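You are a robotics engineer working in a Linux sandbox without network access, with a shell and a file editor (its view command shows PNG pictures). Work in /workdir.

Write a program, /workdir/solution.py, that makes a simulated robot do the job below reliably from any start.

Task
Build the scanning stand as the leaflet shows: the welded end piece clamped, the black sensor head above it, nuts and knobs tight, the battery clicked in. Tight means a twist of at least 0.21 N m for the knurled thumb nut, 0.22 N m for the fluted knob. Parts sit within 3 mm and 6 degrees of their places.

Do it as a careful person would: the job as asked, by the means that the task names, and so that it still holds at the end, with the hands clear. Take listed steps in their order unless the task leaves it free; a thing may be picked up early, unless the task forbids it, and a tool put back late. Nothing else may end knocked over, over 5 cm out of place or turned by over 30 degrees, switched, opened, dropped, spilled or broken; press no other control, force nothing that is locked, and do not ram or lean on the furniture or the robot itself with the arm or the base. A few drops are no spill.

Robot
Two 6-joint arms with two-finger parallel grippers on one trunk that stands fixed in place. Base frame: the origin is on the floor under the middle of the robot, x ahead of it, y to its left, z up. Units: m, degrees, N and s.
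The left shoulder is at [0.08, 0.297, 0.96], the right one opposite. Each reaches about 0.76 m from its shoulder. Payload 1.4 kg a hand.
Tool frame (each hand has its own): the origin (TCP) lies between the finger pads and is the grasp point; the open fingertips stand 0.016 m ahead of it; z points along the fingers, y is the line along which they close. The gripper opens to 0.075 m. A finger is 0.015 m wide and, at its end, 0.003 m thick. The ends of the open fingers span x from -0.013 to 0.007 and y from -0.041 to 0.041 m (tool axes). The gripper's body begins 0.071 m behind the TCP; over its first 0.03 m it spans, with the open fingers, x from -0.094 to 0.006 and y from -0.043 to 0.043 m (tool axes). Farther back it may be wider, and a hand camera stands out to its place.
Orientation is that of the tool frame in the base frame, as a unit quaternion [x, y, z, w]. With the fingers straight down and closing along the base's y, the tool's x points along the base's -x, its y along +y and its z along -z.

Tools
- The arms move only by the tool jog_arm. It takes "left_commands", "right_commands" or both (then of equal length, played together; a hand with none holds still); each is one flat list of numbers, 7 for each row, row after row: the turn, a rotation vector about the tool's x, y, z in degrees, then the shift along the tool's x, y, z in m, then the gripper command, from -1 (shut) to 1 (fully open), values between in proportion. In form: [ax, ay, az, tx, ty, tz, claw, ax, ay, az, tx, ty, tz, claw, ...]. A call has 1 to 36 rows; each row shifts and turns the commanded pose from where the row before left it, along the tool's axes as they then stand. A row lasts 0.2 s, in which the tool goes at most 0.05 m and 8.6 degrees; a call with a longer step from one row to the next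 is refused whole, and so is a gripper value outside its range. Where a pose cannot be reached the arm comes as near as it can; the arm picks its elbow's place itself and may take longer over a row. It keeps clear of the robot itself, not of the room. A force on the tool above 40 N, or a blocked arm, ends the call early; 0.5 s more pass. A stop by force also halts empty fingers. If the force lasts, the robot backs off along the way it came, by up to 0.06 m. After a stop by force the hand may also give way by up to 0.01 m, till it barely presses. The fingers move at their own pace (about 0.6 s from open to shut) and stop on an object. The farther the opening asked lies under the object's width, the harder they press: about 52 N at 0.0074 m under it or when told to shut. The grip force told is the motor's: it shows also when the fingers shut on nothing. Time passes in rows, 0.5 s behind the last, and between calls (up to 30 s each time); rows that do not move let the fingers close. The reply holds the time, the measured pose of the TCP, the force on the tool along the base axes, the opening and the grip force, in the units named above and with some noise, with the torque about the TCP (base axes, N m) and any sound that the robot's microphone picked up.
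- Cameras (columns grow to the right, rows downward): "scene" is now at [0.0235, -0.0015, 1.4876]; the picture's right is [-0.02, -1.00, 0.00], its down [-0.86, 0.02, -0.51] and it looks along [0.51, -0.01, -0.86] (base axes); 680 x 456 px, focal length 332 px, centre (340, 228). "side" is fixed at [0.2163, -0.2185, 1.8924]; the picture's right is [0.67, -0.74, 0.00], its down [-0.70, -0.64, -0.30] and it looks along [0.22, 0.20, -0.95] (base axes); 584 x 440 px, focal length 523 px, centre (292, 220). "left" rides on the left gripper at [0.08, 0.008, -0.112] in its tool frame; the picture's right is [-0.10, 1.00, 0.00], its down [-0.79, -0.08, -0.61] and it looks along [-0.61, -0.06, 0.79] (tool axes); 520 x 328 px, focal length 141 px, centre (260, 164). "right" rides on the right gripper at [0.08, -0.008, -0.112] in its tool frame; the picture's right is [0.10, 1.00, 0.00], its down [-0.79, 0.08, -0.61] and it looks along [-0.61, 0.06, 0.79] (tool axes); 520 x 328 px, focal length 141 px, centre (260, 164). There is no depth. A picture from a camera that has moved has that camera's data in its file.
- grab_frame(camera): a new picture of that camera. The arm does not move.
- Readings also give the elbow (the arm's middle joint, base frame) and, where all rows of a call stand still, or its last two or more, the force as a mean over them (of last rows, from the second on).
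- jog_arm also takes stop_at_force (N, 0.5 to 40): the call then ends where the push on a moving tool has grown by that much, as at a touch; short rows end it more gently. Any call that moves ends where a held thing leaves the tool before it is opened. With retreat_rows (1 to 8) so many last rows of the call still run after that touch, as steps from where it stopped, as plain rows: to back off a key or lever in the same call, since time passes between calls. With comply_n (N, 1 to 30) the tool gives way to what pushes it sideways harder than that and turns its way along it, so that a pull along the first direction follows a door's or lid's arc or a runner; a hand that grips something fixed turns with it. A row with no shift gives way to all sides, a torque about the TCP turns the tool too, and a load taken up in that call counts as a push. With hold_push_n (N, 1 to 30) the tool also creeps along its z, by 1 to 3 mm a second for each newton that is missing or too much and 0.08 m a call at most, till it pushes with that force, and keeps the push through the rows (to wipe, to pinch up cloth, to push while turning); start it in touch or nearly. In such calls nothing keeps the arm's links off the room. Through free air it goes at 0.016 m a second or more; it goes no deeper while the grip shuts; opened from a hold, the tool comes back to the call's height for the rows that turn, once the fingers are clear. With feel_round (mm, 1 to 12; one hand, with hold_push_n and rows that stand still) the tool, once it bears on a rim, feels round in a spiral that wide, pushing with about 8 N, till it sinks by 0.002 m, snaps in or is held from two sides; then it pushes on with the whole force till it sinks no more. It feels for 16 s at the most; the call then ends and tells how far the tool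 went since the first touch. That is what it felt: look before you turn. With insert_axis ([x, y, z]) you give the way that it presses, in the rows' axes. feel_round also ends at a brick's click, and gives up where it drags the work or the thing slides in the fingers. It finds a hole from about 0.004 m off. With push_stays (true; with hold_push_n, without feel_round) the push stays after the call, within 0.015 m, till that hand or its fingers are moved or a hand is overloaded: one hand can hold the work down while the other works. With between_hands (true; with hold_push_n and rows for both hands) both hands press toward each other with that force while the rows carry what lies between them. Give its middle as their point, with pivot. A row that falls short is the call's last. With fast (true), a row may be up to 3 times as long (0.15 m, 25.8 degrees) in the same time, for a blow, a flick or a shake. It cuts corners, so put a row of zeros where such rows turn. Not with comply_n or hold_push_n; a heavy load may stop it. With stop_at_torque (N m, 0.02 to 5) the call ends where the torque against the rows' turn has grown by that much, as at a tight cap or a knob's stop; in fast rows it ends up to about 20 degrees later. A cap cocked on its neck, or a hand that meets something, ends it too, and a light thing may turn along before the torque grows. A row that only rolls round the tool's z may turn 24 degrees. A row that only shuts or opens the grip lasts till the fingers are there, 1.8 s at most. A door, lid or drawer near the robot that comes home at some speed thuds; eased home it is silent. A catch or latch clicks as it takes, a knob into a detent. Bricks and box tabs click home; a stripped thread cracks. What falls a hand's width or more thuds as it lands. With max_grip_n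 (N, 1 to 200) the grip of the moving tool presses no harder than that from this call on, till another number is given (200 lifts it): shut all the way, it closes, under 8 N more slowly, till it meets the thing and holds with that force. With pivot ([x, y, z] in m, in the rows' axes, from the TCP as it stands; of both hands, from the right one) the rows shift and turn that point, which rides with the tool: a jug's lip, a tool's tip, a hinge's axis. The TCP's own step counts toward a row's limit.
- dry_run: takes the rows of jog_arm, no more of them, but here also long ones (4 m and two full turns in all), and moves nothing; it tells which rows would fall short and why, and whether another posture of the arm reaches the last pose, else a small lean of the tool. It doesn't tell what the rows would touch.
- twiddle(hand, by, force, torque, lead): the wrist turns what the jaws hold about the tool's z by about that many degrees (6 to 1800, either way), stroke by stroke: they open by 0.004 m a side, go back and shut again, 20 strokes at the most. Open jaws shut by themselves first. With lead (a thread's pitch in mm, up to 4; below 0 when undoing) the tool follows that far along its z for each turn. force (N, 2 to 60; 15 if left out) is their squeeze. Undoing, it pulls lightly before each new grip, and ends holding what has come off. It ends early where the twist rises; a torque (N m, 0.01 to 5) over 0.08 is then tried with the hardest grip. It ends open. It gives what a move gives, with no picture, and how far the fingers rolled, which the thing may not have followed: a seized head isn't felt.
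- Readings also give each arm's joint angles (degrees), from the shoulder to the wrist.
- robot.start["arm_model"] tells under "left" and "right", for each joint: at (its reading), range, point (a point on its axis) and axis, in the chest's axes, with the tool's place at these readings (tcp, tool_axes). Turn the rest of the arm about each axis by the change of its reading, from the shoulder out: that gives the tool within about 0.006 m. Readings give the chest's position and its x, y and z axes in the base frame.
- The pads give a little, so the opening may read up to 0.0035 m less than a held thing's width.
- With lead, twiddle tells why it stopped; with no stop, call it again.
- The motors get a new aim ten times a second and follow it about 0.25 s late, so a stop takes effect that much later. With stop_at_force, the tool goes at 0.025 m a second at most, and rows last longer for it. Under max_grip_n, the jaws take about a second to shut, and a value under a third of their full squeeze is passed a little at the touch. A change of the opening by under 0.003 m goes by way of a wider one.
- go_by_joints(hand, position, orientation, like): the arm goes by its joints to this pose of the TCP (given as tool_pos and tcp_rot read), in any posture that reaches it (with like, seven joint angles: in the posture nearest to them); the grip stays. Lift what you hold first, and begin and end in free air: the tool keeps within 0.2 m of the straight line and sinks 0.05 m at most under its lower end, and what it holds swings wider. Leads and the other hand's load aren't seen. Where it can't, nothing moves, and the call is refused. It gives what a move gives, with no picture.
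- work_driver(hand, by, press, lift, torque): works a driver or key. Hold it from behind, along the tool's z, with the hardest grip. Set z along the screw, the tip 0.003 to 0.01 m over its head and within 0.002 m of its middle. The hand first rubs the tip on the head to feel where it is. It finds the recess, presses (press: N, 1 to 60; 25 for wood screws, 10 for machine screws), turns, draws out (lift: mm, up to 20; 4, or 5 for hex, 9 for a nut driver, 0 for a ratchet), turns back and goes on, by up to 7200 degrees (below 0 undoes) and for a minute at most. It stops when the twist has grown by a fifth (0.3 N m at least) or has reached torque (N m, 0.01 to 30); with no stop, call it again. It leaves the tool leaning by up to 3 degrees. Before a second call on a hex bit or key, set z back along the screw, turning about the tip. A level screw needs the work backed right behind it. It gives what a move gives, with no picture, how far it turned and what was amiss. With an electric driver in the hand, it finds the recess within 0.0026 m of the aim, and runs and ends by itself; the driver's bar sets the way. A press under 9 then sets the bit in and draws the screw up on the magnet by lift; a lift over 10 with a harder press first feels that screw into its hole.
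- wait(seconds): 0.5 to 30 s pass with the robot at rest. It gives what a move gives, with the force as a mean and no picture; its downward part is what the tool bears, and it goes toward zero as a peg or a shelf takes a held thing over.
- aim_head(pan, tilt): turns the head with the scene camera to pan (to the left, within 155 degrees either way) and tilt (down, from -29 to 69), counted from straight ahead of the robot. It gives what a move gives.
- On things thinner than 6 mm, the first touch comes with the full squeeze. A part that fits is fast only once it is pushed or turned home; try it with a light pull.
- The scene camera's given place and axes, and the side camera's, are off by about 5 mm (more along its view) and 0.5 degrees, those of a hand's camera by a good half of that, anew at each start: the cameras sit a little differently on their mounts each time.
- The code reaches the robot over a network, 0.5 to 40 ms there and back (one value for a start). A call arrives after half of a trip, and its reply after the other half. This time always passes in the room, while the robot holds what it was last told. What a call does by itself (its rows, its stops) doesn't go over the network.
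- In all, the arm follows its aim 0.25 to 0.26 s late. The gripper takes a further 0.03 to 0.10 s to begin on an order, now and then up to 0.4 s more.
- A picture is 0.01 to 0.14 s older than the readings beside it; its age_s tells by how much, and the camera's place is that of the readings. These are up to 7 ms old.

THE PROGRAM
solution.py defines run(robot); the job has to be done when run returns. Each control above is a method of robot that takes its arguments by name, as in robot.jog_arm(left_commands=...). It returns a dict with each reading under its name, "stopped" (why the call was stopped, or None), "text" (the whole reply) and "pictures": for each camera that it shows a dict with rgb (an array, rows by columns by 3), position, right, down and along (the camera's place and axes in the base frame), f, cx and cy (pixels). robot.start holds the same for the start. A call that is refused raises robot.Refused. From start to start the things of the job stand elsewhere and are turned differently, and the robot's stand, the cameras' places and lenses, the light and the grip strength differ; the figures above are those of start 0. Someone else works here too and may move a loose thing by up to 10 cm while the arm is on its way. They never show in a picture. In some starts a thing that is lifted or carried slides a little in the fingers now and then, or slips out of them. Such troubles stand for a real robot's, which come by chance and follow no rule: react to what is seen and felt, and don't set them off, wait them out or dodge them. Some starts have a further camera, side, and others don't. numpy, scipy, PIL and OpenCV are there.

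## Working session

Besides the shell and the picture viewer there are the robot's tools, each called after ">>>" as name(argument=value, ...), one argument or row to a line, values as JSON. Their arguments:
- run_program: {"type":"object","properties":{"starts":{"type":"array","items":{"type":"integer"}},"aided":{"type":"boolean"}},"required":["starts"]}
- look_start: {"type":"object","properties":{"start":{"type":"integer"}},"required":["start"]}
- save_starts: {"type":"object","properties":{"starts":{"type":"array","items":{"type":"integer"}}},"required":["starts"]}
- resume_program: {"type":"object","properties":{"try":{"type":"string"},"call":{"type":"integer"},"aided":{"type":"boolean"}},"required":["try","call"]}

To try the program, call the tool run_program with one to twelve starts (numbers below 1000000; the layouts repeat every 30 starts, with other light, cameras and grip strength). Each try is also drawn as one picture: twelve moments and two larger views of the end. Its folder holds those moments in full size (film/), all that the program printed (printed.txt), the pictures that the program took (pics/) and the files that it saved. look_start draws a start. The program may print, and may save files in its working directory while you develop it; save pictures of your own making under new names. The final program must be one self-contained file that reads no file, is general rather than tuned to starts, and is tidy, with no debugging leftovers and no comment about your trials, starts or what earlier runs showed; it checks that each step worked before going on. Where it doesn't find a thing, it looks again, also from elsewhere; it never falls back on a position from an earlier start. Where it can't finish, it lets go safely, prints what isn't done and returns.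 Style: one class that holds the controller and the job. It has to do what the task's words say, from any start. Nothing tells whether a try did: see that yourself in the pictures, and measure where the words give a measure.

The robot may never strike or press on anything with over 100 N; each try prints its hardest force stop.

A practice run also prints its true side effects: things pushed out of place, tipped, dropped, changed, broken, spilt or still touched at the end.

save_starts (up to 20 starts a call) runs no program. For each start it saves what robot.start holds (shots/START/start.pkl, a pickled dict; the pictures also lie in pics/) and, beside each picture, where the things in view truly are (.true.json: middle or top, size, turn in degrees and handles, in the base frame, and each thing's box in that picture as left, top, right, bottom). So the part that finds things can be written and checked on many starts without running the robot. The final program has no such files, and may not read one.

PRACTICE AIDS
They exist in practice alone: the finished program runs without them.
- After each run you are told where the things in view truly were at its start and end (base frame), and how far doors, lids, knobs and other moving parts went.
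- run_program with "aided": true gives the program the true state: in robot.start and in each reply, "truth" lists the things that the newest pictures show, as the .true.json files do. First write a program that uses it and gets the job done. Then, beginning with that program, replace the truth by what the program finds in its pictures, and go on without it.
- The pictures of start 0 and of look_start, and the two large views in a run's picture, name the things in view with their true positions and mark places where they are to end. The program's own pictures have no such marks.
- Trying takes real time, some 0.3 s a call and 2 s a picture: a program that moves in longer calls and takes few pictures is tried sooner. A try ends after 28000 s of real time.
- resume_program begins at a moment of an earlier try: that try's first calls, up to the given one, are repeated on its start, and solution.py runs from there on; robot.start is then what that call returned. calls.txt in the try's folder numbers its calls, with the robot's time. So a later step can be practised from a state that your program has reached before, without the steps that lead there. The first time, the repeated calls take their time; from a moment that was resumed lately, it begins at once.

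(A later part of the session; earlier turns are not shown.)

```bash
cd /workdir/dev; cat p80_calib.py p81_find.py p82_plan.py
```

```text
    # ----------------------------------------------------- calibrating

    def picture(self, camera):
        return view_of(self.robot.grab_frame(camera=camera)['pictures'][camera])

    def find_bench(self):
        """Clears the head camera's view, and finds the base plate in it."""
        for arm in self.arms:
            self.sync(arm)
            self.glide(arm, self.parking(arm), step=0.035)
        for tilt in (56, 50, 62):
            self.read(self.robot.aim_head(pan=0, tilt=tilt))
            view = self.picture('scene')
            guess = sweep(view, PLATE, pose((0.52, 0, 0.74)), (0.2, 0.3, 12))
            best = fit([(view, [])], PLATE, guess, np.c_[LEVEL * 0.03, LEVEL_TURN * 5,
                                                         camera_freedom(view, guess[:3, 3])],
                       (5, 4, 3, 2, 2, 2), most=600)
            if best.found > 0.55:
                bench = pose(best.pose[:3, 3], heading(best.pose[:3, 0]) * Z)
                self.scene_pose = inverse(best.pose) @ view.pose
                for arm in self.arms:
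                    arm.foot = inverse(bench) @ arm.stand
                    self.locate(arm)
                view.pose = self.scene_pose
                self.trunk = [(TRUNK, inverse(bench))]
                leaning = pose((0.22, 0, 0), 30 * Y)
                self.fixtures.append((LEAFLET, sweep(view, LEAFLET, leaning, (0.1, 0.2, 18))))
                return
        raise RuntimeError('the base plate is not to be seen')

    def learn(self, arm, view, screens, shape, camera_for, far=False):
        """Corrects the arm's errors by how a known shape shows in a picture of its camera.

        camera_for gives the camera's pose in the shape's axes for given errors.
        """
        view.pose = camera_for(arm.errors)
        values, vectors = np.linalg.eigh(arm.spread / np.outer(DOUBT, DOUBT))
        root = DOUBT[:, None] * vectors * np.sqrt(values.clip(0, None))
        seeming = view.pose @ inverse(camera_for(arm.errors + 0.01 * root.T))
        turns = Rotation.from_matrix(seeming[:, :3, :3]).as_rotvec(degrees=True)
        freedom = 100 * np.c_[apply(seeming, shape.middle) - shape.middle, turns].T
        if far:
            best = search(view, screens, shape, ORIGIN, freedom)
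        else:
            best = fit([(view, screens)], shape, ORIGIN, freedom, (5, 4, 3, 2, 2, 2), most=500)
        if best.count < 100 or best.found < 0.6 or np.linalg.norm(best.amounts) > 8:
            return False
        arm.errors = arm.errors + root @ best.amounts
        arm.spread = root @ np.linalg.solve(np.eye(len(root)) + best.told / 2, root.T)
        view.pose = camera_for(arm.errors)
        return True

    def look(self, arm, far=False):
        """A picture from the hand, whose pose is corrected by what shows of the stand."""
        def on_hand(errors):
            return arm.mount @ small_motion(errors[..., MOUNT])

        view = self.picture(arm.name)
        if arm.mount is None:
            arm.mount = inverse(arm.stand @ chain(arm.joints)[-1]) @ view.pose
        if far:
            self.learn(arm, view, [], finger_outline(arm.gap), on_hand, far)
        self.forget(arm, 0.97)
        marks = [part for part in self.parts if part.seat is not None and part.name in CARRIERS]
        stand = joined(PLATE, *[moved(part.kind.shape, part.pose) for part in marks])
        screens = [(shape, frame) for shape, frame in self.bodies(arm)[2:] + arm_bodies(arm)[-1:]
                   if not any(frame is part.pose for part in marks)]
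        if arm.part:
            screens.append((arm.part.kind.shape, arm.part.pose))
        view.anchored = self.learn(arm, view, screens, stand,
                                   lambda errors: true_tool(arm, errors) @ on_hand(errors), far)
        self.locate(arm)
        view.robot = [body for one in self.arms for body in arm_bodies(one)[-(one is arm):]]
        return view

    def overview(self):
        """A picture from the head, with the arms out of the way."""
        for arm in self.arms:
            self.park(arm)
        view = self.picture('scene')
        view.pose = self.scene_pose
        view.robot = [body for arm in self.arms for body in arm_bodies(arm)]
        return view

    def viewpoints(self, arm, target, nearest, farthest, margin=0.025, without=None):
        """Tool poses, with room round them, from which the hand's camera sees this point."""
        count, uniform = 5000, self.chance.uniform
        swing = heading(target - arm.foot[:3, 3])
        tools = (spin(Z, swing + uniform(-80, 80, count)) @ spin(Y, uniform(-80, 0, count))
                 @ spin(Z, uniform(-90, 90, count)) @ FINGERS_DOWN)
        rays = unit(np.c_[uniform(-0.42, -0.1, count), uniform(-0.5, 0.5, count), np.ones(count)])
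        spots = EYE + rays * uniform(nearest, farthest, (count, 1))
        tools = shifted(tools, target - np.einsum('nij,nj->ni', tools[:, :3, :3], spots))
        tools = tools[(leeway(arm, posture(arm, tools)) > 12) & (tools[:, 2, 3] > OVERHEAD)][:500]
        bodies = self.bodies(arm) + [(TABLE, pose((OVERHEAD - 0.02 - margin) * Z))]
        tools = tools[arm_room(arm, posture(arm, tools), WIDE_OPEN, bodies, enough=0.07) > margin]
        seen = sum(~hidden(spot, apply(tools, EYE), self.bodies(arm, without), 0)
                   for spot in target + rim(12, 5, count=4) * MM)
        return tools[seen >= min(seen.max(initial=0), 3)]

    def calibrate(self, arm):
        """Looks at the base plate from unlike postures till the arm's errors are known."""
        seen = []
        for _ in range(16):
            tools = self.viewpoints(arm, 0.03 * Z, 0.2, 0.36, 0.03 if seen else 0.06)
            eyes = apply(tools, EYE)
            bent = posture(arm, tools)[:, 2] > STRAIGHT + 40 * (len(seen) < 3)
            tools = tools[bent & (angle(eyes, Z) < (65 if seen else 50))]
            postures = posture(arm, tools)
            if seen:
                merit = np.linalg.norm((postures[:, None] - seen) * (3, 1, 1, 1, 1, 0.5),
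                                       axis=2).min(1)
            else:
                merit = -np.abs(postures[:, 4:]).sum(1)
            self.travel(arm, tools[np.argmax(merit)])
            if self.look(arm, far=True).anchored:
                seen.append(postures[np.argmax(merit)])
            if len(seen) == 7:
                return self.park(arm)
        raise RuntimeError(f'the {arm.name} camera does not find the base plate')

    # --------------------------------------------------- finding parts

    def shots(self, views, without=None):
        """Each view with its colour evidence and with what may hide a part in it."""
        known = self.fixtures[3:] + [(part.kind.shape, part.pose) for part in self.parts
                                     if part is not without]
        shots = []
        for view in views:
            screens = self.fixtures[1:3] + known + view.robot
            if view.colours is None:
                view.colours = colour_maps(view, screens)
            shots.append((view, evidence(view, known + view.robot), screens))
        return shots

    def lacking(self, name):
        return len(KINDS[name].seats) - sum(part.name == name for part in self.parts)

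    def spot(self, views, centre, reach, wanted, least=LIKELY):
        """Adds the parts of the wanted kinds that show within reach of the centre."""
        def add(name, score, frame):
            self.enlist(Record(name=name, kind=KINDS[name], pose=frame, seat=None, berthed=False),
                        score + 0.5 * len(views))

        for frame in POST_RACK if 'square post' in wanted else ():
            vacant = all(apart(part.pose[:3, 3], frame[:3, 3]) > 0.015 for part in self.parts)
            if vacant and apart(frame[:3, 3], centre) < reach:
                score, frame = settled(self.shots(views), KINDS['square post'], frame)
                if score > 0.2:
                    add('square post', score + 1, frame)
        for names in SEARCH_ORDER:
            names = [name for name in names
                     if name in wanted and (self.lacking(name) or name != 'square post')]
            shots, found, taken = names and self.shots(views), [], []
            for name in names:
                kind = KINDS[name]
                for blob in blobs(*shots[0][:2], kind, centre, reach)[:len(kind.seats) * 5 - 2]:
                    score, frame = best_pose(shots, kind, *blob)
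                    size = cover(views[0], [(kind.shape, frame)], kind.colour).sum() + 1
                    if score > least:
                        found.append((score + 0.3 * np.log(size), score, frame, name))
            for _, score, frame, name in sorted(found, key=lambda one: -one[0]):
                body = [(KINDS[name].shape, frame)]
                mask = cover(views[0], body)
                if (mask & cover(views[0], taken)).sum() < 0.35 * mask.sum():
                    add(name, score, frame)
                    taken += body

    def loose(self, name=None):
        return [part for part in self.parts if part.seat is None and name in (None, part.name)
                and not any(part is arm.part for arm in self.arms)]

    def enlist(self, part, score):
        """Adds a part; if that makes one too many of its kind, the least sure one goes."""
        part.score = score
        self.parts.append(part)
        if self.lacking(part.name) < 0:
            self.drop_from_list(min(self.loose(part.name), key=lambda one: one.score))

    def drop_from_list(self, part):
        self.parts = [other for other in self.parts if other is not part]

    def lose(self, part, how):
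        """Notes that a part has to be looked for anew, and ends the step under way."""
        self.drop_from_list(part)
        self.lost.setdefault(part.name, part)
        raise LookupError(f'the {part.name} {how}')

    def shows(self, views, part):
        """How much the views look like the part where it is thought to be."""
        return settled(self.shots(views, part), part.kind, part.pose)[0]

    def renew(self, views, centre, reach):
        """Finds the loose parts round this point afresh; hidden ones are kept as they were."""
        stale = [part for part in self.loose() if apart(middle_of(part), centre) < reach]
        for part in stale:
            self.drop_from_list(part)
        colours = [part.kind.colour for part in stale]
        self.spot(views, centre, reach + 0.02, [name for name in KINDS if self.lacking(name)
                                                or KINDS[name].colour in colours])
        for part in stale:
            alone = all(apart(middle_of(part), middle_of(other)) > 0.02 for other in self.loose())
            if alone and self.lacking(part.name) and self.shows(views, part) > -0.35:
                part.score = 0
                self.parts.append(part)

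    def measure(self, views, part):
        """Fits a part closely, and lets it lean or stand higher if the views ask for that."""
        shots, kind, middle = self.shots(views, part), part.kind, middle_of(part)
        steps = np.arange(-2, 5) * 0.005 if kind.shape.radius > 0.1 else (0,)
        starts = [*pose(np.outer(steps, unit(views[0].pose[:3, 3] - middle))),
                  about(middle, spin(Z, 180))]
        score, part.pose = max((settled(shots, kind, start @ part.pose, tip=0.3)
                                for start in starts), key=lambda one: one[0])
        free_score, free = settled(shots, kind, part.pose, tip=15, rise=10 * MM)
        free_score, free = settled(shots, kind, free, tip=15, rise=10 * MM)
        if free_score > score and (angle(free[:3, 2], part.pose[:3, 2]) > 4 or len(steps) > 1):
            part.pose = free

    def take_turn(self, arm):
        """Gets the other arm out of this one's way."""
        for other in self.arms:
            if other is not arm:
                self.park(other)

    def close_views(self, point, size, without=None):
        """Two pictures of a place, from unlike sides, by the nearer hand."""
        arm = min(self.arms, key=lambda one: apart(one.foot[:3, 3], point))
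        self.take_turn(arm)
        arm.opening, views = WIDE_OPEN, []
        tools = np.vstack([self.viewpoints(arm, point, near + size, near + size + 0.08,
                                           without=without) for near in (0.13, 0.21, 0.29)])
        if not len(tools):
            raise LookupError('no hand can look there')
        eyes = apply(tools, EYE) - point
        cost = (np.abs(angle(eyes, Z) - 33) / 20 + np.linalg.norm(eyes, axis=1) * 12
                + np.abs(posture(arm, tools) - arm.posture).max(1) / 150)
        for _ in range(2):
            best = np.argmin(cost)
            self.travel(arm, tools[best])
            views.append(self.look(arm))
            cost += 3 * ramp(angle(eyes, eyes[best]), 50, 0)
        return views

    def follow_up(self, hint):
        """Takes a close look at what may be a part, and keeps it if it is one."""
        self.parts.append(hint)
        try:
            self.inspect(hint)
        except LookupError:
            self.drop_from_list(hint)

    def survey(self, name):
        """Looks for a missing part with the head, then with the hands where least has been seen."""
        spots = corners_of(np.arange(-0.21, 0.36, 0.02), np.arange(-0.6, 0.61, 0.02), (0.02,))
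        spots[:, 2] += ground_height(spots)
        spots = spots[on_table(spots, 0)
                      & ~hidden(self.scene_pose[:3, 3], spots, self.fixtures[3:], 0)]
        doubt, missing = np.ones(len(spots)), self.lacking(name)
        last_seen = [self.lost[name]] if name in self.lost else []
        for part in last_seen:
            doubt[apart(spots, middle_of(part)) < 0.12] = 6
        views, centre, reach, followed = [self.overview()], 0.1 * X, 0.64, []
        for _ in range(16):
            for view in views:
                known = len(self.parts)
                self.spot([view], centre, reach, [name], least=0.25)
                self.parts, hints = self.parts[:known], self.parts[known:] + last_seen
                for hint in sorted(hints, key=lambda one: not one.berthed):
                    if self.lacking(name) == missing and all(
                            apart(middle_of(hint), one) > 0.025 for one in followed):
                        followed.append(middle_of(hint))
                        self.follow_up(hint)
                if self.lacking(name) < missing:
                    return
                doubt[in_picture(view, project(view, spots)[0]) & (apart(spots, centre) < reach)
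                      & ~hidden(view.pose[:3, 3], spots, self.bodies(alone=True) + view.robot,
                                0.004)] *= 0.15
            centre = spots[np.argmax((apart(spots[:, None], spots) < 0.08) @ doubt)]
            doubt[apart(spots, centre) < 0.08] *= 0.3
            views, reach = [], 0.2
            with suppress(LookupError):
                views = self.close_views(centre, 0.06)
        raise LookupError(f'a {name} is nowhere to be seen')

    def inspect(self, part):
        """The part as it shows now, from close by, where it was last seen."""
        middle = middle_of(part)
        views = self.close_views(middle + 0.01 * Z, part.kind.shape.radius, part)
        score, part.pose = settled(self.shots(views, part), part.kind, part.pose)
        if not part.berthed or score < 0.45:
            self.drop_from_list(part)
            self.renew(views, middle, 0.06)
            if self.lacking(part.name):
                self.spot(views[::-1], middle, 0.05, [part.name], least=0.5)
            fresh = min((one for one in self.loose(part.name)
                         if apart(middle_of(one), middle) < 0.04),
                        key=lambda one: apart(middle_of(one), middle), default=None)
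            if fresh is None and score < 0.55:
                self.lose(part, 'is not where it was')
            if fresh is None or fresh.score < score + 1:
                self.drop_from_list(fresh)
                self.enlist(part, score + 1)
            else:
                part = fresh
        self.measure(views, part)
        if not self.lacking(part.name):
            self.lost.pop(part.name, None)
        return part

    # -------------------------------------------------------- planning

    def pose_costs(self, arm, tools, width, lift, bodies, fussy=0):
        """How awkward it is to grip at each of these tool poses and to come and go from above."""
        costs = np.full(len(tools), np.inf)
        postures = posture(arm, np.array([shifted(tools, up * Z)
                                          for up in (0, 6 * MM, lift / 2, lift)]))
        within = leeway(arm, postures).min(0) > 0
        if within.any():
            postures = postures[:, within]
            free = arm_room(arm, postures, width + 10 * MM, bodies, enough=0.016)
            cost = (3 * ramp(free[1:].min(0), 0.016, 0) ** 3
                    + 2 * ramp(leeway(arm, postures).min(0), 15, 0) ** 2
                    + (2 + 6 * fussy ** 3) * ramp(postures[..., 2].min(0) - STRAIGHT, 45, 5) ** 2)
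            costs[within] = np.where(free.min(0) > 0.8 * MM, cost, np.inf)
        return costs

    def grip_costs(self, arm, part, frame, grips, fussy=1):
        """For each grip on the part at this pose, the least cost and the tool's pose for it."""
        bodies, lift = self.bodies(arm, part, alone=True), part.kind.depth + 0.01
        tools = frame @ part.kind.twins @ np.array([grip.tool for grip in grips])[:, None]
        costs = np.zeros(tools.shape[:2]) + [[grip.cost] for grip in grips]
        for width in {grip.width for grip in grips}:
            alike = [grip.width == width for grip in grips]
            costs[alike] += self.pose_costs(arm, tools[alike].reshape(-1, 4, 4), width, lift,
                                            bodies, fussy).reshape(sum(alike), -1)
        sight = angle(apply(tools, EYE) - frame[:3, 3], Z)
        costs += fussy * ((sight - 35) / 45) ** 2 + (angle(tools[..., :3, 2], -Z) / 70) ** 2
        return costs.min(1), tools[np.arange(len(grips)), costs.argmin(1)]

    def stations(self, part, rests, count=9):
        """Free poses, on the table or the plate, in which the part can rest for a new grip."""
        shape, bodies = part.kind.shape, self.bodies(None, part, alone=True)
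        spots = corners_of(np.arange(-0.185, 0.2, 0.015), np.arange(-0.54, 0.55, 0.015), (0,))
        spots += self.chance.uniform(-0.007, 0.007, 3)
        spots[:, 2] = ground_height(spots)
        free, stations = np.zeros(len(spots)), []
        for level in (0, DECK * MM):
            on = np.isclose(spots[:, 2], level)
            free[on] = room(spots[on, None] + np.outer((0.004, 0.025, 0.05), Z), 0,
                            higher_than(level, bodies), 0.12)
        merit = (np.minimum(free, shape.radius + 0.025) - 0.05 * apart(spots, -0.08 * X)
                 + self.chance.uniform(0, 0.002, len(spots)))
        rims = spots[:, None] + rim(20, 0, count=8) * MM
        merit[(np.ptp(ground_height(rims), axis=1) > 0) | ~on_table(spots, -0.04)] = -1
        for _ in range(count):
            spot = spots[np.argmax(merit)]
            merit[apart(spots, spot) < 0.075] = -1
            frames = shifted(np.array([frame for frame, _ in rest_poses(part.kind, rests, 22.5)]),
                             spot)
            points = apply(frames, shape.points)
            feet = points[..., 2] < spot[2] + MM
            borne = (np.isclose(ground_height(points), spot[2]) & on_table(points, -0.012)
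                     & (apart(points[..., None, :], UNEVEN).min(-1) > 0.008))
            spare = room(apply(frames, shape.marks), 0, higher_than(spot[2], bodies))
            costs = 1 - 30 * spare + 2 * (frames[:, 2, 2] < 0.9) + 5 * (points[..., 2].max(1) > 0.1)
            new = np.abs(points - apply(part.pose, shape.points)).max((1, 2)) > 0.015
            firm = (borne | ~feet).all(1) & (spare > 0.008) & new
            stations += [Record(pose=frame, depth=0, seat=None, cost=cost)
                         for frame, cost in zip(frames[firm], costs[firm])]
        return stations

    def holders(self, part):
        """Empty holes of the plate, or the rack, in which the part can wait for a new grip."""
        frames, depth = [], part.kind.depth
        if part.name in PEGS:
            frames = pose(np.c_[SPARE_HOLES, [PEG_FOOT] * 4] * MM)
        elif part.name == 'square post':
            frames = part.kind.seats
        elif part.name == 'sensor bridge':
            frames, depth = [BRIDGE_RACK], 0
        return [Record(pose=frame, depth=depth, seat=None, cost=0) for frame in frames
                if all(apart(other.pose[:3, 3], frame[:3, 3]) > 0.02 for other in self.parts)]

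    def move(self, arm, part, grip, target):
        """The move of a part to a target with this grip, with the part's pose at both ends."""
        start, end = (self.grip_costs(arm, part, frame, [grip], fussy)[1][0]
                      @ inverse(grip.tool) for frame, fussy in ((part.pose, 0.5), (target.pose, 1)))
        return Record(arm=arm, grip=grip, start=start, end=end, depth=target.depth,
                      seat=target.seat)

    def plan(self, part, goal):
        """The first move on the cheapest way of a part to its goal, with new grips in between."""
        kind, targets = part.kind, [Record(pose=part.pose, cost=0)]
        costs = [[self.grip_costs(arm, part, part.pose, kind.grips, 0.5)[0] for arm in self.arms]]
        stages = ((lambda: [goal], 2.2 * MOVE_COST),
                  (lambda: self.holders(part) or self.stations(part, kind.rests[:1]),
                   6 * MOVE_COST),
                  (lambda: self.stations(part, kind.rests[:2]), np.inf),
                  (lambda: self.stations(part, kind.rests), np.inf))
        for more, enough in stages if np.min(costs) < np.inf else ():
            targets += more()
            costs += [[self.grip_costs(arm, part, one.pose, kind.grips)[0] for arm in self.arms]
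                      for one in targets[len(costs):]]
            table = np.array(costs)
            moves = np.array([(table + row).min((1, 2)) + MOVE_COST + one.cost
                              for row, one in zip(table, targets)])
            total, then = dijkstra(moves, indices=1, return_predecessors=True)
            if total[0] < enough:
                arm, grip = np.unravel_index((table[0] + table[then[0]]).argmin(), table.shape[1:])
                return self.move(self.arms[arm], part, kind.grips[grip], targets[then[0]])
        return None
```

```bash
cd /workdir/dev; cat p83_handle.py p84_insert.py p85_screw.py
```

```text
    # -------------------------------------------------------- handling

    def approach(self, arm, tool, within=0.8 * MM):
        """Glides to a pose, and makes up for what friction leaves undone."""
        outward = 0.004 * unit((tool - arm.foot)[:3, 3] * (1, 1, 0))
        tool = self.stretched(arm, shifted(tool, -outward), outward)
        for _ in range(3):
            self.glide(arm, tool)
            if np.linalg.norm(arm.tool[:3, 3] - tool[:3, 3]) < within:
                break

    def track(self, arm, part):
        """Looks whether a part is still where it was, and refines its pose."""
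        shots = self.shots([self.look(arm)], part)
        turn = 0.01 if part.kind.round and abs(part.pose[2, 2]) > 0.95 else 2
        best = fit([shots[0][::2]], part.kind.shape, part.pose,
                   np.diag([2 * MM, 2 * MM, MM, 0.3, 0.3, turn]), (5, 4, 3, 2, 2, 2))
        if best.count > 30 and likeness(*shots[0][:2], part.kind, best.pose, shots[0][2])[0] < 0:
            self.lose(part, 'has been moved')
        part.pose = best.pose
        return best

    def grasp(self, part, move):
        arm, grip, part.pose = move.arm, move.grip, move.start
        self.take_turn(arm)
        tool, bodies = part.pose @ grip.tool, self.bodies(arm, part)
        out = way_out(part, grip)
        hover = self.stretched(arm, tool, max(top_of(part) + 0.022 - tool[2, 3], 0.025) * out)
        way = posture(arm, between(tool, hover, (0, 0.5, 1)))
        arm.opening = max((min(grip.width + more * MM, WIDE_OPEN) for more in (24, 17, 10)),
                          key=lambda gap: arm_room(arm, way, gap, bodies, enough=0.005).min() // MM)
        self.travel(arm, hover)
        for short in (0.008 if grip.firm else 0.025, 0):
            self.track(arm, part)
            self.approach(arm, shifted(part.pose @ grip.tool, short * out),
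                          1.5 * MM + short * grip.firm)
        opening = arm.opening
        self.open_to(arm, 0, max_grip_n=200)
        if arm.gap > grip.width + 0.004:
            self.open_to(arm, opening)
            self.approach(arm, shifted(arm.tool, 0.003 * Z))
            self.open_to(arm, 0)
        if abs(arm.gap - grip.width + MM) > 0.005:
            self.lose(part, 'is not between the fingers')
        hold = inverse(arm.tool) @ part.pose
        point, across = apply(hold, grip.point), hold[:3, :3] @ grip.tool[:3, 1]
        centring = pose(-point[1] * Y, unit(np.cross(across, Y)) * angle(across, Y))
        arm.part, arm.hold, arm.grip = part, about(point, centring) @ hold, grip

    def pick(self, part, move):
        self.grasp(part, move)
        self.lift(move.arm, part.kind.depth + 0.01, step=0.008)

    def check_hold(self, arm, slack=1.0):
        """Looks how the part sits in the fingers; its distance from the camera does not show."""
        part, view = arm.part, self.look(arm)
        axes, freedom = arm.tool[:3, :3], np.zeros((6, 5))
        turns = axes * (0.6, 2.0, 0.01 if part.kind.round else 0.5)
        lever = middle_of(part) - apply(part.pose, arm.grip.point)
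        freedom[:3, 0] = unit(np.cross(axes[:, 1], middle_of(part) - view.pose[:3, 3])) * 1.5 * MM
        freedom[:3, 1] = axes[:, 1] * 0.5 * MM
        freedom[:, 2:] = np.r_[np.cross(np.radians(turns.T), lever).T, turns]
        down, fits = unit(axes[:, 1] * axes[2, 1] - Z), []
        shape, screens = part.kind.shape, view.robot + self.bodies(arm)[1:]
        for slide in np.arange(0, min(0.32 * shape.radius, 0.025), 0.003):
            one = fit([(view, screens)], shape, shifted(part.pose, slide * down), freedom * slack,
                      (5, 4, 3, 2, 2, 2))
            edges = outline(view, shape, one.pose, screens)
            support = edge_support(view, one.pose, *edges) if len(edges[0]) else 0
            fits.append((one.count * (one.found + support - 1) - slack * one.amounts @ one.amounts
                         - 8 * (slide > 0), one))
        best = max(fits, key=lambda one: one[0])[1]
        arm.hold = inverse(arm.tool) @ best.pose
        self.locate(arm)
        return best

    def carry(self, arm, frame, height, **options):
        """Glides the held part to this height over a pose."""
        self.glide(arm, shifted(frame, height * Z) @ inverse(arm.hold), step=0.004, **options)

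    def lay_down(self, arm, goal):
        self.carry(arm, goal, 0.005)
        self.carry(arm, goal, 0, free=False)
        self.bear(arm, shifted(goal, offset(arm.part, goal)), -1.5 * Z)
        if offset(arm.part, goal)[2] > 0.009:
            raise RuntimeError(f'the {arm.part.name} cannot be set down here')

    def place(self, move):
        """Ends a move; a part that slips out at its goal is looked for there first."""
        arm, part = move.arm, move.arm.part
        self.check_hold(arm)
        tool = move.end @ inverse(arm.hold)
        self.travel(arm, self.stretched(arm, tool, (move.depth + 0.012) * Z))
        self.check_hold(arm)
        try:
            (self.insert if move.depth else self.lay_down)(arm, move.end)
            self.release(arm)
        finally:
            if not arm.part:
                self.drop_from_list(part)
                self.parts.append(part)
                part.pose, part.berthed = move.end, move.depth > 0
        if move.seat is not None:
            self.confirm(arm, part)
            part.seat = move.seat

    def sitting(self, views, part):
        """The part's measured pose if the views show it where it is meant to be, else None."""
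        shots = self.shots(views, part)
        best = fit([shot[::2] for shot in shots], part.kind.shape, part.pose,
                   np.diag([1.5 * MM, 1.5 * MM, 3 * MM, 2, 2, 0.01 if part.kind.round else 2]),
                   (5, 4, 3, 2, 2, 2))
        score = np.mean([likeness(view, maps, part.kind, best.pose, screens)[0]
                         for view, maps, screens in shots])
        near = (np.linalg.norm(apply(best.pose, part.kind.shape.middle) - middle_of(part)) < 0.004
                and np.linalg.norm(turn_between(part.pose, best.pose)) < 5.5)
        self.note = score, best
        return best.pose if near and score > 0.1 else None

    def confirm(self, arm, part):
        """Looks whether a part sits in its seat; one that carries others is measured for them."""
        if part.name == 'battery' and self.clicked:
            return
        if part.name not in CARRIERS and self.sitting([self.look(arm)], part) is not None:
            return
        seen = self.sitting(self.close_views(middle_of(part), part.kind.shape.radius, part), part)
        if seen is None:
            raise RuntimeError(f'the {part.name} does not sit in its place')
        if part.name in CARRIERS:
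            level = pose((seen - part.pose)[:3, 3] * (1, 1, 0), turn_between(part.pose, seen) * Z)
            change = about(part.pose[:3, 3], level)
            part.pose, self.carrier = change @ part.pose, change @ self.carrier

    def release(self, arm):
        part = arm.part
        self.bear(arm, part.pose, 0 * Z)
        arm.part = None
        self.open_to(arm, arm.gap + 0.012)
        clear = np.clip(top_of(part) + 0.022 - arm.tool[2, 3], 0.02, 0.04)
        self.glide(arm, self.stretched(arm, arm.tool, clear * way_out(part, arm.grip)))

    def put_down(self, arm):
        """Sets the held part down at the handiest free place."""
        part = arm.part
        targets = self.holders(part) + self.stations(part, part.kind.rests[:2])
        grip = Record(**{**vars(arm.grip), 'tool': inverse(arm.hold)})
        costs = [self.grip_costs(arm, part, one.pose, [grip])[0][0] + one.cost
                 + self.chance.uniform(0, 2) for one in targets]
        self.place(self.move(arm, part, grip, targets[np.argmin(costs)]))

    # ------------------------------------------------------- inserting

    def leaning(self, arm, mouth):
        """A way to stroke the held part over the mouth, and its leaning pose there."""
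        kind = arm.part.kind
        ways = kind.ways @ mouth[:3, :3].T
        frames = about(apply(mouth, kind.tip), pose(turn=np.cross(Z, ways) * kind.lean)) @ mouth
        costs = self.pose_costs(arm, frames @ inverse(arm.hold), arm.grip.width - 0.008, 0.01,
                                self.bodies(arm)).clip(None, 9)
        costs -= 0.01 * leeway(arm, posture(arm, frames @ inverse(arm.hold)))
        lever = np.linalg.norm(arm.grip.point - kind.tip)
        costs += np.abs(ways @ arm.tool[:3, 0]) * lever / 0.05
        best = np.argmin(costs + self.chance.uniform(0, 0.7, len(ways)) * (costs < 8))
        return ways[best], frames[best]

    def hook(self, arm, mouth):
        """Strokes the leaning part over the mouth till it catches; False if it slides past."""
        part = arm.part
        way, frame = self.leaning(arm, mouth)
        start = shifted(frame, -RUN_UP * way)
        self.carry(arm, start, 0.009)
        self.carry(arm, start, 0.005, free=False)
        self.check_hold(arm, 0.5)
        self.carry(arm, start, 0, free=False)
        for pull in np.arange(0, 4.6, 0.5):
            off = offset(part, frame)
            if off[2] < -0.004:
                break
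            if off @ way > 0.004 + pull * MM:
                return False
            ahead = unit((max(off @ way, 0) + 0.005) * way - off * (1, 1, 0))
            self.bear(arm, shifted(frame, off), pull * ahead - PUSH * Z)
        return True

    def sink(self, arm, goal, strokes=10):
        """Presses the held part down upright, and works it to and fro wherever it sticks."""
        part, before, stuck = arm.part, np.inf, 0
        while stuck < strokes:
            off = offset(part, goal)
            if off[2] < 0:
                return
            stuck = stuck + 1 if off[2] > before - MM else 0
            before, pull = min(before, off[2]), min(0.7 * stuck, 3)
            way = unit((self.chance.normal(0, 0.5 * MM, 3) - off) * (1, 1, 0))
            twist = about(apply(goal, part.kind.tip), spin(Z, pull * self.chance.uniform(-1, 1)))
            self.bear(arm, shifted(twist @ goal, off), pull * way - (PUSH + 1) * Z, 3)

    def snap(self, arm, goal):
        """Presses the held part down harder and harder, rocking it, till it clicks home."""
        frame = shifted(goal, offset(arm.part, goal))
        for force in range(8, 25, 2):
            rock = pose(turn=self.chance.uniform(-1, 1, 3) * (force - 8) / 5)
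            if not self.clicked:
                self.bear(arm, frame @ rock, self.chance.uniform(-1, 1, 3) - force * Z, 3)
        self.bear(arm, frame, 0 * Z)

    def level(self, arm, goal):
        """Lets the held part settle in the mouth of its seat, and grips it anew."""
        self.open_to(arm, arm.gap + 0.007)
        self.open_to(arm, 0)
        arm.hold = inverse(arm.tool) @ shifted(goal, 0.002 * Z)
        self.locate(arm)
        self.check_hold(arm)

    def enter(self, arm, goal):
        """Tries once to get the held part in; if it has come beside its stud, it is drawn off."""
        part = arm.part
        mouth = shifted(goal, part.kind.depth * Z)
        if not part.kind.lean:
            self.carry(arm, mouth, 0.005)
            self.check_hold(arm, 0.5)
            self.carry(arm, mouth, 0, free=False)
        if not part.kind.lean or self.hook(arm, mouth):
            self.sink(arm, goal)
            off = offset(part, goal)
            if part.kind.thread and 0.003 < apart(off, 0) < 0.009:
                self.bear(arm, shifted(goal, off), 3 * unit(off * (1, 1, 0)) - PUSH * Z, 3)
        self.bear(arm, shifted(goal, offset(part, goal)), -PUSH * Z, 3)

    def insert(self, arm, seat):
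        """Works the held part into its seat, and looks whether it is down."""
        part, self.clicked = arm.part, False
        for attempt, nearer in enumerate(np.array([0, 2.5, -2.5, 0, 5, -5]) * MM):
            sight = unit(middle_of(part) - apply(arm.tool, EYE))
            aside = self.chance.normal(nearer * sight, min(attempt, 1) * 0.6 * MM)
            goal = shifted(seat, aside * (1, 1, 0))
            self.enter(arm, goal)
            self.check_hold(arm, 0.5)
            off = offset(part, goal)
            height = off[2] - sight[2] * (off[:2] @ sight[:2]) / (sight[:2] @ sight[:2] + 0.3)
            centred = apart(off, 0) < 0.0065
            if part.name == 'battery':
                if centred:
                    self.snap(arm, goal)
                if centred and not self.clicked and height < 0.005:
                    self.level(arm, goal)
                    self.snap(arm, goal)
                if self.clicked:
                    return
            elif centred and height < max(0.0025, min(attempt, 2) * part.kind.depth / 5):
                self.bear(arm, shifted(goal, off), -8 * Z, 3)
                return
            over = off[2] - part.kind.depth
            if centred and abs(over) < 0.005:
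                farther = -over * sight[2] / (sight[2] ** 2 + 0.3)
                arm.hold = inverse(arm.tool) @ shifted(part.pose, farther * sight)
            self.lift(arm, 0.01 - min(over, 0), step=0.004, free=False)
            self.sync(arm)
        raise RuntimeError(f'the {part.name} does not go into its seat')

    # -------------------------------------------------------- screwing

    def longest_stroke(self, part, seat):
        """The arm, the grip and the part's poses along the best turn that a hand can give it."""
        frames, strokes = seat @ spin(Z, np.arange(720, 0, -8)), []
        for arm in self.arms:
            bodies = self.bodies(arm, part, alone=True)
            for grip in [one for one in part.kind.grips if one.tool[2, 2] < 0]:
                tools = shifted(frames, -2 * MM * Z) @ grip.tool
                costs = self.pose_costs(arm, tools, grip.width, 0.02, bodies)
                run = max(np.split(np.arange(len(frames)), np.flatnonzero(costs > 2.5)), key=len)
                worth = 4 - grip.cost - (angle(grip.tool[:3, 2], -Z) / 40) ** 2
                strokes.append((np.sum(worth - costs[run[1:]]), arm, grip, frames[run[1:]]))
        return max(strokes, key=lambda one: one[0])[1:]

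    def height_on_stud(self, arm, part, seat):
        """Looks how far a part on its stud still is above its seat."""
        view = self.look(arm)
        part.pose = fit([(view, view.robot + self.bodies(arm, part)[1:])], part.kind.shape,
                        part.pose, np.diag([0.3 * MM, 0.3 * MM, 3 * MM, 0.1, 0.1, 0.01])).pose
        height = np.clip(offset(part, seat)[2], -MM, part.kind.thread + 0.004)
        part.pose = shifted(seat, height * Z)
        return height

    @staticmethod
    def twist(arm, part):
        """The torque with which the part resists being done up."""
        return arm.moment[2] + np.cross(arm.tool[:3, 3] - part.pose[:3, 3], arm.force)[2]

    def tighten(self, arm, part, path):
        """Turns along this path till the twist is well over tight; the steps taken, else 0."""
        twists = [0] * 5
        for step in path:
            self.follow(arm, np.array([step, step]), free=False)
            twists.append(self.twist(arm, part))
            if np.mean(twists[-2:]) > FIRM_TWIST or np.mean(twists[-5:]) > 0.8 * FIRM_TWIST:
                return len(twists) - 5
        return 0

    def screw(self, part, seat):
        """Runs a nut or a knob down its stud with a light grip, and does it up with a hard one."""
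        arm, grip, frames = self.longest_stroke(part, seat)
        self.take_turn(arm)
        arm.opening, heights = grip.width + 0.009, [np.inf] * 4
        first = shifted(frames[0], offset(part, seat)) @ grip.tool
        self.travel(arm, self.stretched(arm, first, 0.025 * Z))
        self.track(arm, part)
        self.glide(arm, first)
        for _ in range(600 // len(frames)):
            heights.append(self.height_on_stud(arm, part, seat))
            down = heights[-1] < 0.5 * MM or heights[-5] - heights[-1] < 0.04 * MM * len(frames)
            back, path = (posture(arm, shifted(frames, (heights[-1] - lower) * Z) @ grip.tool)
                          for lower in (0, 2 * MM))
            self.open_to(arm, 0, max_grip_n=200 if down else 20)
            if abs(arm.gap - grip.width + MM) > 0.005:
                raise RuntimeError(f'the fingers miss the {part.name} on its stud')
            if down:
                steps = self.tighten(arm, part, path)
            else:
                steps = 0
                self.follow(arm, path, free=False)
            if steps and heights[-1] > 0.004:
                self.follow(arm, back[steps - 1::-1], free=False)
                steps = 1
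            elif steps:
                self.follow(arm, back[[max(steps - 2, 0)]], free=False)
                self.open_to(arm, grip.width + 0.009)
                part.pose = seat
                return self.lift(arm, 0.03)
            self.open_to(arm, grip.width + 0.009)
            self.follow(arm, back[steps - 1::-1], free=False)
        raise RuntimeError(f'the {part.name} does not get tight')
```

```bash
cd /workdir/dev; cat p86_fetch.py p87_job.py; cat e12.py; cat dbg.py
```

```text
    # -------------------------------------------------------- fetching

    def reaches(self, arm, part, spots, ahead):
        """Free tool poses of all sorts that have one of these spots so far ahead of the TCP."""
        count, uniform, found = 30000, self.chance.uniform, np.zeros((0, 4, 4))
        for _ in range(20):
            tools = (spin(Z, heading(middle_of(part) - arm.foot[:3, 3]))
                     @ spin(Y, uniform(-95, 10, count)) @ spin(X, self.chance.normal(0, 22, count))
                     @ spin(Z, uniform(-117, 117, count)) @ FINGERS_DOWN)
            tools = shifted(tools, self.chance.choice(spots, (2, count)).mean(0)) @ pose(-ahead * Z)
            tools = tools[leeway(arm, posture(arm, tools)) > 0][:4000]
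            spare = arm_room(arm, posture(arm, tools), 0, self.bodies(arm, part, True), enough=2 * MM)
            found = np.r_[found, tools[spare > MM]]
            if not 0 < len(found) < 3000:
                break
        return found

    def odd_grips(self, arm, part):
        """Grips from any side on a part that lies out of reach of its usual ones."""
        skin, steps = skin_of(part.kind.shape), np.array([0, 0.005, 0.01, 0.02])[:, None, None]
        tools = inverse(part.pose) @ self.reaches(arm, part, apply(part.pose, skin), 0.012)
        grips = [grip for tool in tools
                 if (grip := pinch(skin, tool)) and (grip.firm or top_of(part) > TALL)]
        return [grip for grip in sorted(grips, key=lambda one: one.cost)[:200]
                for balls in [hand_balls(0, min(round(grip.width / MM) + 17, 75))]
                if room(apply(part.pose @ grip.tool, balls[:, :3]) + steps * way_out(part, grip),
                        balls[:, 3], [(part.kind.shape, part.pose)]).min() > MM]

    def presses(self, arm, part):
        """Shut fingertips on a low part, so far beyond its middle that it slides without tipping."""
        skin, middle = apply(part.pose, skin_of(part.kind.shape)), middle_of(part)
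        away = apart(skin, middle + 0.005 * unit(middle - arm.foot[:3, 3]))
        skin = skin[away < away.min() + 1.5 * MM]
        spot, back = skin[skin[:, 2].argmax()], inverse(part.pose)
        tools = self.reaches(arm, part, [spot + 2 * MM * Z], 0.015)
        tools = tools[angle(tools[:, :3, 2], -Z) < 72][:200] if top_of(part) < TALL else []
        return [Record(width=0, cost=15, point=apply(back, spot), tool=back @ tool, firm=False)
                for tool in tools]

    def best_grips(self, part):
        """The ways, as (cost, arm, grip), to get hold of a part as it lies, the handiest first."""
        options = []
        for arm in self.arms:
            grips = part.kind.grips + self.odd_grips(arm, part) + self.presses(arm, part)
            costs = self.grip_costs(arm, part, part.pose, grips, 0)[0]
            options += [(cost, arm, grip) for cost, grip in zip(costs, grips)]
        return sorted(options, key=lambda one: one[0])

    def handiness(self, part, frame):
        """The cost of the best usual grip on the part at this pose."""
        return min(self.grip_costs(arm, part, frame, part.kind.grips, 0)[0].min()
                   for arm in self.arms)

    def threatened(self, part):
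        """Whether the stand, as it grows, will get in the way of the hand that takes this part."""
        fixtures, names = self.fixtures, list(KINDS)
        self.fixtures = fixtures + [(KINDS[name].shape, seat)
                                    for name in names[:names.index(part.name)]
                                    for seat in KINDS[name].seats]
        later = self.handiness(part, part.pose)
        if later > 3:
            later = self.best_grips(part)[0][0]
        self.fixtures = fixtures
        return later > 3 and self.best_grips(part)[0][0] < later - 2

    def lifting(self, part, options):
        """A move, with one of these grips, to a place beside the plate where the part is handy."""
        stations = [one for one in self.stations(part, part.kind.rests[:2], 30) + self.holders(part)
                    if not ground_height(one.pose[None, :3, 3])]
        for cost, arm, grip in [one for one in options if one[2].firm and one[0] < np.inf][:8]:
            costs = [self.grip_costs(arm, part, one.pose, [grip], 0)[0][0] + one.cost
                     for one in stations]
            for k in np.argsort(costs)[:40]:
                if costs[k] < np.inf and self.handiness(part, stations[k].pose) < 2:
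                    return Record(**vars(self.move(arm, part, grip, stations[k])), cost=cost)
        return None

    def remoteness(self, part):
        """A grid of slides, and how far round the racks the part has still to go after each."""
        grid = corners_of(np.arange(-0.39, 0.07, 0.013), np.arange(-0.26, 0.27, 0.013), (0,))
        spare = room(apply(pose(grid) @ part.pose, part.kind.shape.marks), 0,
                     higher_than(0, self.fixtures))
        steps = apart(grid[:, None], grid)
        costs = steps * (steps < 0.03) * (1 + 8 * ramp(spare, 0.03, 0) ** 3)
        reach = np.min([apart(grid + middle_of(part), arm.foot[:3, 3]) for arm in self.arms], 0)
        return grid, dijkstra(costs, indices=np.flatnonzero(reach < 0.43), min_only=True)

    def dragging(self, part, options):
        """The slide over the table, with one of these grips, that brings the part nearest."""
        lengths, choices = np.arange(0, 0.125, 0.008), [Record(cost=np.inf)]
        grid, remoteness = self.remoteness(part)
        loose = [one for one in options if not one[2].firm and one[0] < np.inf][:6]
        for cost, arm, grip in loose:
            bodies, tool = self.bodies(arm, part, alone=True), part.pose @ grip.tool
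            for turn in heading(arm.foot[:3, 3] - middle_of(part)) + np.arange(-105, 106, 15):
                slides = np.outer(lengths, spin(Z, turn)[:3, 0])
                spare = room(apply(pose(slides) @ part.pose, part.kind.shape.marks), 0,
                             higher_than(0, bodies))
                free = (spare > min(spare[0], 0.012) - MM) & np.isfinite(
                    self.pose_costs(arm, pose(slides) @ tool, grip.width, 0.02, bodies))
                left = remoteness[apart(slides[:, None], grid).argmin(1)]
                gains = (left[0] - left) * np.cumprod(free)
                if gains.max() > 0.015:
                    choices.append(Record(arm=arm, grip=grip, start=part.pose,
                                          end=shifted(part.pose, slides[gains.argmax()]),
                                          cost=cost + 3 - 40 * gains.max()))
        return min(choices, key=lambda one: one.cost)

    def drag(self, part, move):
        """Draws a part over the table, between the fingers or under their shut tips."""
        arm, grip, slide = move.arm, move.grip, (move.end - move.start)[:3, 3]
        if grip.width:
            self.grasp(part, move)
            self.glide(arm, shifted(arm.tool, slide + 2 * MM * Z), step=0.004, free=False)
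            return self.release(arm)
        self.take_turn(arm)
        arm.opening = 0.03
        self.travel(arm, shifted(part.pose @ grip.tool, 0.035 * Z))
        self.track(arm, part)
        arm.opening, tool = 0, part.pose @ grip.tool
        self.approach(arm, shifted(tool, 0.006 * Z), 2 * MM)
        path = posture(arm, pose(np.outer(np.linspace(0, 1, 30), slide)) @ tool)
        path += strain(path, 0.016 * Z, -(PUSH + 1.5 * part.kind.weight) * Z)
        self.follow(arm, np.r_[path[:1], path[:1], path], free=False)
        part.pose = shifted(part.pose, slide)
        return self.glide(arm, shifted(tool, slide + 0.03 * Z), step=0.005, free=False)

    def way_nearer(self, part):
        options = self.best_grips(part)
        return (options[0][2].firm and self.lifting(part, options)
                or self.dragging(part, options))

    def obstacle(self, part, cost):
        """The loose part, if any, without which this one could be fetched at a much lower cost."""
        parts, others = self.parts, [one for one in self.loose() if one is not part]
        self.parts = [one for one in parts if one.seat is not None]
        move = self.way_nearer(part)
        self.parts = parts
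        if not move.cost < cost - 2 or not others:
            return None
        frames = between(move.start, move.end, np.linspace(0, not move.grip.firm, 8))
        joints = posture(move.arm, frames @ move.grip.tool)
        load = np.insert(apply(inverse(move.grip.tool), part.kind.shape.marks), 3, 0.007, 1)
        rooms = [(arm_room(move.arm, joints, move.grip.width + 0.01, [(one.kind.shape, one.pose)],
                           load).clip(0, None) + np.arange(8) * 0.1 * MM).min() for one in others]
        return others[np.argmin(rooms)] if min(rooms) < 0.008 else None

    def fetch(self, part, depth=2):
        """Brings an awkward part nearer, or first takes away what is in the way."""
        move = self.way_nearer(part)
        if depth and (obstacle := self.obstacle(part, move.cost)):
            self.fetch(self.inspect(obstacle), depth - 1)
        elif move.cost == np.inf:
            raise RuntimeError(f'no hand can get at the {part.name}')
        elif move.grip.firm:
            self.pick(part, move)
            self.place(move)
        else:
            self.drag(part, move)


    # -------------------------------------------------------- building

    def let_go(self, arm):
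        """Lowers the held part till it touches something, and opens the fingers."""
        drop = apply(arm.part.pose, arm.part.kind.shape.points)[:, 2].min()
        with suppress(*self.mishaps):
            self.glide(arm, shifted(arm.tool, -drop * Z), free=False, stop_at_force=8)
        if arm.part:
            self.release(arm)

    def recover(self):
        """After a mishap: frees the fingers, draws the hands up and puts down what they hold."""
        for arm in self.arms:
            for _ in range(3):
                with suppress(*self.mishaps):
                    if not arm.part and arm.opening < arm.gap + 0.002:
                        self.open_to(arm, arm.gap + 0.012, max_grip_n=200)
                    if arm.tool[2, 3] < self.parking(arm)[2, 3] - 0.01:
                        self.lift(arm, 0.03, step=0.006, free=False)
                if not arm.part:
                    break
                with suppress(*self.mishaps):
                    self.put_down(arm)
            if arm.part:
                with suppress(*self.mishaps):
                    self.let_go(arm)

    def persist(self, step, *details, tries=10):
        """Does a step, and again after each mishap; tells whether it came off."""
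        for _ in range(tries):
            try:
                step(*details)
                return True
            except self.mishaps as mishap:
                print(f'Mishap: {mishap}.')
                self.recover()
        return False

    def lay_out(self, name):
        """Finds all parts of a kind, and fetches those that the growing stand would shut in."""
        for _ in range(10):
            if self.lacking(name):
                self.survey(name)
            elif part := next((one for one in self.loose(name) if self.threatened(one)), None):
                self.fetch(self.inspect(part))
            else:
                return

    def fit_part(self, name, number):
        """Brings a part into its seat, by as many moves as that takes, and makes it fast."""
        kind = KINDS[name]
        seat = self.carrier @ kind.seats[number]
        goal = Record(pose=shifted(seat, kind.thread * Z), depth=kind.depth, seat=number, cost=0)
        near = seat[:3, 3]
        for _ in range(15):
            for part in self.parts:
                if (part.name, part.seat) == (name, number):
                    return self.screw(part, seat) if kind.thread else None
            if self.lacking(name):
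                self.survey(name)
                continue
            part = self.inspect(min(self.loose(name), key=lambda one: apart(middle_of(one), near)))
            move = self.plan(part, goal)
            if move:
                self.pick(part, move)
                self.place(move)
            else:
                self.fetch(part)
            near = middle_of(part)
        raise RuntimeError(f'the {name} cannot be brought to its seat')

    def prepare(self):
        self.find_bench()
        self.spot([self.overview()], 0.1 * X, 0.64, KINDS)

    def build(self):
        """Does the whole job, and prints what is left undone."""
        steps = [(name, number) for name in KINDS for number in range(len(KINDS[name].seats))]
        if self.persist(self.prepare) and all(self.persist(self.calibrate, arm)
                                              for arm in self.arms):
            for name in KINDS:
                self.persist(self.lay_out, name, tries=3)
            while steps and self.persist(self.fit_part, *steps[0]):
                steps.pop(0)
        for arm in self.arms:
            self.persist(self.park, arm, tries=3)
        for name, number in steps:
            print(f'Not done: {name} {number + 1} is not fitted.')


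def run(robot):
    StandBuilder(robot).build()
class Over(BaseException): pass
def run(robot):
    global BENCH
    P=[t['centre'] for t in robot.start.get('truth') or [] if t['name']=='square post']
    BENCH=np.array([round(P[0][0]-.595,2)+.482,round(min(p[1] for p in P)-.286,2),.74]) if P else np.zeros(3); log('bench',BENCH*1e3)
    s=Dbg(robot); fit_part=s.fit_part; rec=s.recover
    def capped(*a):
        if s.robot.t>CAP: raise Over
        s.checkpoint(); fit_part(*a)
    def recover():
        rec()
        if s.robot.t>CAP: raise Over
    s.fit_part=capped; s.recover=recover
    try:
        s.build()
        log('END',s.robot.t)
    except Over: log('OVER',s.robot.t)
    except Exception: log(traceback.format_exc())
CAP=3500


import pickle, time, builtins, traceback
np.set_printoptions(precision=1,suppress=True,linewidth=200,floatmode='fixed')
T0 = time.time(); _f = open('out.txt', 'w')
def log(*a): builtins.print(*a, file=_f, flush=True)
def six(T): return np.r_[T[:3,3]*1e3,turn_between(ORIGIN,T)]
class Spy:
    def __init__(s, r): s.r = r; s.start = r.start; s.Refused = r.Refused; s.n = 0; s.t = 0; s.truth = []; s.last = None
    def __getattr__(s, name):
        def call(**k):
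            out = getattr(s.r, name)(**k); s.n += 1; s.t = out.get('t', s.t)
            if name == 'grab_frame': s.truth = out.get('truth') or []
            else: s.last = out
            return out
        return call
def short(x):
    if isinstance(x, Record): return getattr(x, 'name', None) or (f'found {x.found:.2f}/{x.count} amt {x.amounts}' if hasattr(x, 'found') else f'{x.arm.name} grip{six(x.grip.tool)} -> {six(x.end)} seat {getattr(x,"seat",0)} c{getattr(x,"cost",0):.1f} q{posture(x.arm,x.end@x.grip.tool)}' if hasattr(x,'end') else f'grip{six(x.tool)}' if hasattr(x, 'width') else f'target{six(x.pose)} seat {x.seat}' if hasattr(x, 'seat') else 'R')
    if isinstance(x, np.ndarray): return str(six(x) if x.shape == (4, 4) else x * 1e3)
    if isinstance(x, (list, tuple)): return ' '.join(short(y) for y in x)
    return f'{x:.4g}' if isinstance(x, float) else '' if callable(x) or isinstance(x, dict) or x is None else str(x)
class Dbg(StandBuilder):
    def __init__(s, robot): super().__init__(Spy(robot)); s.file = open('log.pkl', 'wb'); s.k = 0; s.depth = 0
    def keep(s, view, **more):
        d = {k: v for k, v in vars(view).items() if k in ('pose', 'focal', 'centre', 'anchored')}
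        d['png'] = cv2.imencode('.png', view.rgb.astype(np.uint8))[1]
        d.update(n=s.robot.n, truth=s.robot.truth, parts=[(p.name, p.pose, p.seat) for p in s.parts], leaflet=s.fixtures[-1][1],
                 held=[(a.part.name, a.part.pose) for a in s.arms if a.part],
                 arms=[{k: v for k, v in vars(a).items() if k not in ('part', 'spread')} for a in s.arms], **more)
        pickle.dump(d, s.file); s.file.flush(); s.k += 1
    def look(s, arm, far=False):
        before = arm.tool; v = super().look(arm, far)
        log('  ' * s.depth + f'look#{s.k}', arm.name[0], *([np.r_[(arm.tool[:3,3]-before[:3,3])*1e3, turn_between(before, arm.tool)]] if v.anchored else []))
        s.keep(v, cam=arm.name); return v
    def overview(s):
        v = super().overview(); log('  ' * s.depth + f'scene#{s.k}'); s.keep(v, cam='scene'); return v
    def read(s, r):
        extra = [l for l in r.get('text', '').split('\n') if l and not l.startswith(('t:', 'left_', 'right_', 'chest', 'head pan', 'stops so far')) and 'allow a turn' not in l]
        if hasattr(s, 'k') and (extra or r.get('stopped')): log('  ' * s.depth + f'!! n{s.robot.n}', r.get('stopped'), '|', ' / '.join(extra)[:400])
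        return super().read(r)
    def bear(s, arm, frame, force, rows=2):
        r = super().bear(arm, frame, force, rows); g = getattr(s, 'goal', None)
        if g is not None: log('  ' * s.depth + 'b', force, '>', np.r_[offset(arm.part, g) * 1e3, turn_between(g, arm.part.pose)], f'{arm.force[2]:.1f}')
        return r
    def follow(s, arm, path, free=True, **o):
        d = arm.drag.copy(); r = super().follow(arm, path, free, **o)
        if free and arm.part and arm.part.kind.weight > .9:
            v = strain(arm.posture, apply(arm.hold, arm.part.kind.shape.middle), Z); log('  ' * s.depth + f'weight {((arm.command - arm.joints - arm.ways * DRAG) / DRAG) @ (v / DRAG) / ((v / DRAG) @ (v / DRAG)):.1f}')
        return r
    def twist(s, arm, part):
        t = super().twist(arm, part); log('  ' * s.depth + f'twist {t:.2f}'); return t
    def height_on_stud(s, arm, part, seat):
        h = super().height_on_stud(arm, part, seat); log('  ' * s.depth + f'height {h*1e3:.1f} t{s.robot.t:.0f}', [(t['centre'][2], t['yaw']) for t in s.robot.truth if t['name'] == part.name and t['centre'][2] > .78]); return h
    def place(s, move):
        s.goal = move.end; a = move.arm
        log('  ' * s.depth + f'place n{s.robot.n} t{s.robot.t:.0f} gap {a.gap*1e3:.1f} force', a.force, 'hold err', six(a.hold @ a.grip.tool)); super().place(move)
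    def check_hold(s, arm, slack=1.):
        b = super().check_hold(arm, slack); g = getattr(s, 'goal', ORIGIN)
        log('  ' * s.depth + 'hold', short(b), '>', np.r_[offset(arm.part, g) * 1e3, turn_between(g, arm.part.pose)], f'{arm.force[2]:.1f}'); return b
    def sitting(s, views, part):
        r = super().sitting(views, part); sc, b = s.note
        log('  ' * s.depth + f'sitting {part.name} {r is not None} score {sc:.2f} found {b.found:.2f}/{b.count}', np.r_[-offset(part, b.pose) * 1e3, turn_between(part.pose, b.pose)], s.true(part)); return r
    def true(s, part):
        T = [(np.array(t['centre']) - BENCH, t['yaw']) for t in s.robot.truth if t['name'] == part.name]
        c, y = min(T, key=lambda t: np.linalg.norm(t[0] - middle_of(part)), default=(None, 0))
        return '' if c is None else f'true-mine {(c - middle_of(part)) * 1e3} yaw {y}'
    def measure(s, views, part):
        super().measure(views, part); log('  ' * s.depth + 'measured', part.name, six(part.pose), f'{part.score:.1f}', s.true(part))
    def checkpoint(s):
        s.read(s.robot.wait(seconds=.5))
        P = list({id(p): p for p in s.parts + list(s.lost.values())}.values())
        for p in P: del p.kind
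        pickle.dump({k: v for k, v in vars(s).items() if k not in ('robot', 'file', 'k', 'depth', 'mishaps') and not callable(v)}, open(f'state{s.robot.n}.pkl', 'wb')); log('CHECKPOINT', s.robot.n, f'real {time.time() - T0:.0f} cpu {time.process_time():.0f}')
        for p in s.parts + list(s.lost.values()): p.kind = KINDS[p.name]
    def restore(s, path):
        vars(s).update(pickle.load(open(path, 'rb'))); s.robot.n = int(path.split('state')[-1][:-4])
        for p in s.parts + list(s.lost.values()): p.kind = KINDS[p.name]
        for a in s.arms: a.signs = (-a.side, 1, 1, 1, a.side, a.side)
        s.read(s.robot.start)
def traced(name, entry):
    def call(s, *a, **k):
        if entry: log('  ' * s.depth + f'{name} n{s.robot.n} t{s.robot.t:.0f}', short(a))
        s.depth += entry
        try: out = getattr(StandBuilder, name)(s, *a, **k)
        except Exception as e:
            if not hasattr(e, 'told'): e.told = 1; log('  ' * s.depth + 'RAISED', name, repr(e), '' if type(e) in (RuntimeError, LookupError) else traceback.format_exc())
            raise
        finally: s.depth -= entry
        if short(out): log('  ' * (s.depth + entry) + name + ' ->', short(out))
        return out
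    if hasattr(StandBuilder, name): setattr(Dbg, name, call)
for _n in 'calibrate inspect enter plan pick insert release screw recover confirm fetch survey fit_part hook sink put_down drag snap let_go'.split(): traced(_n, 1)
for _n in 'track obstacle lifting dragging park lay_out prepare'.split(): traced(_n, 0)
```

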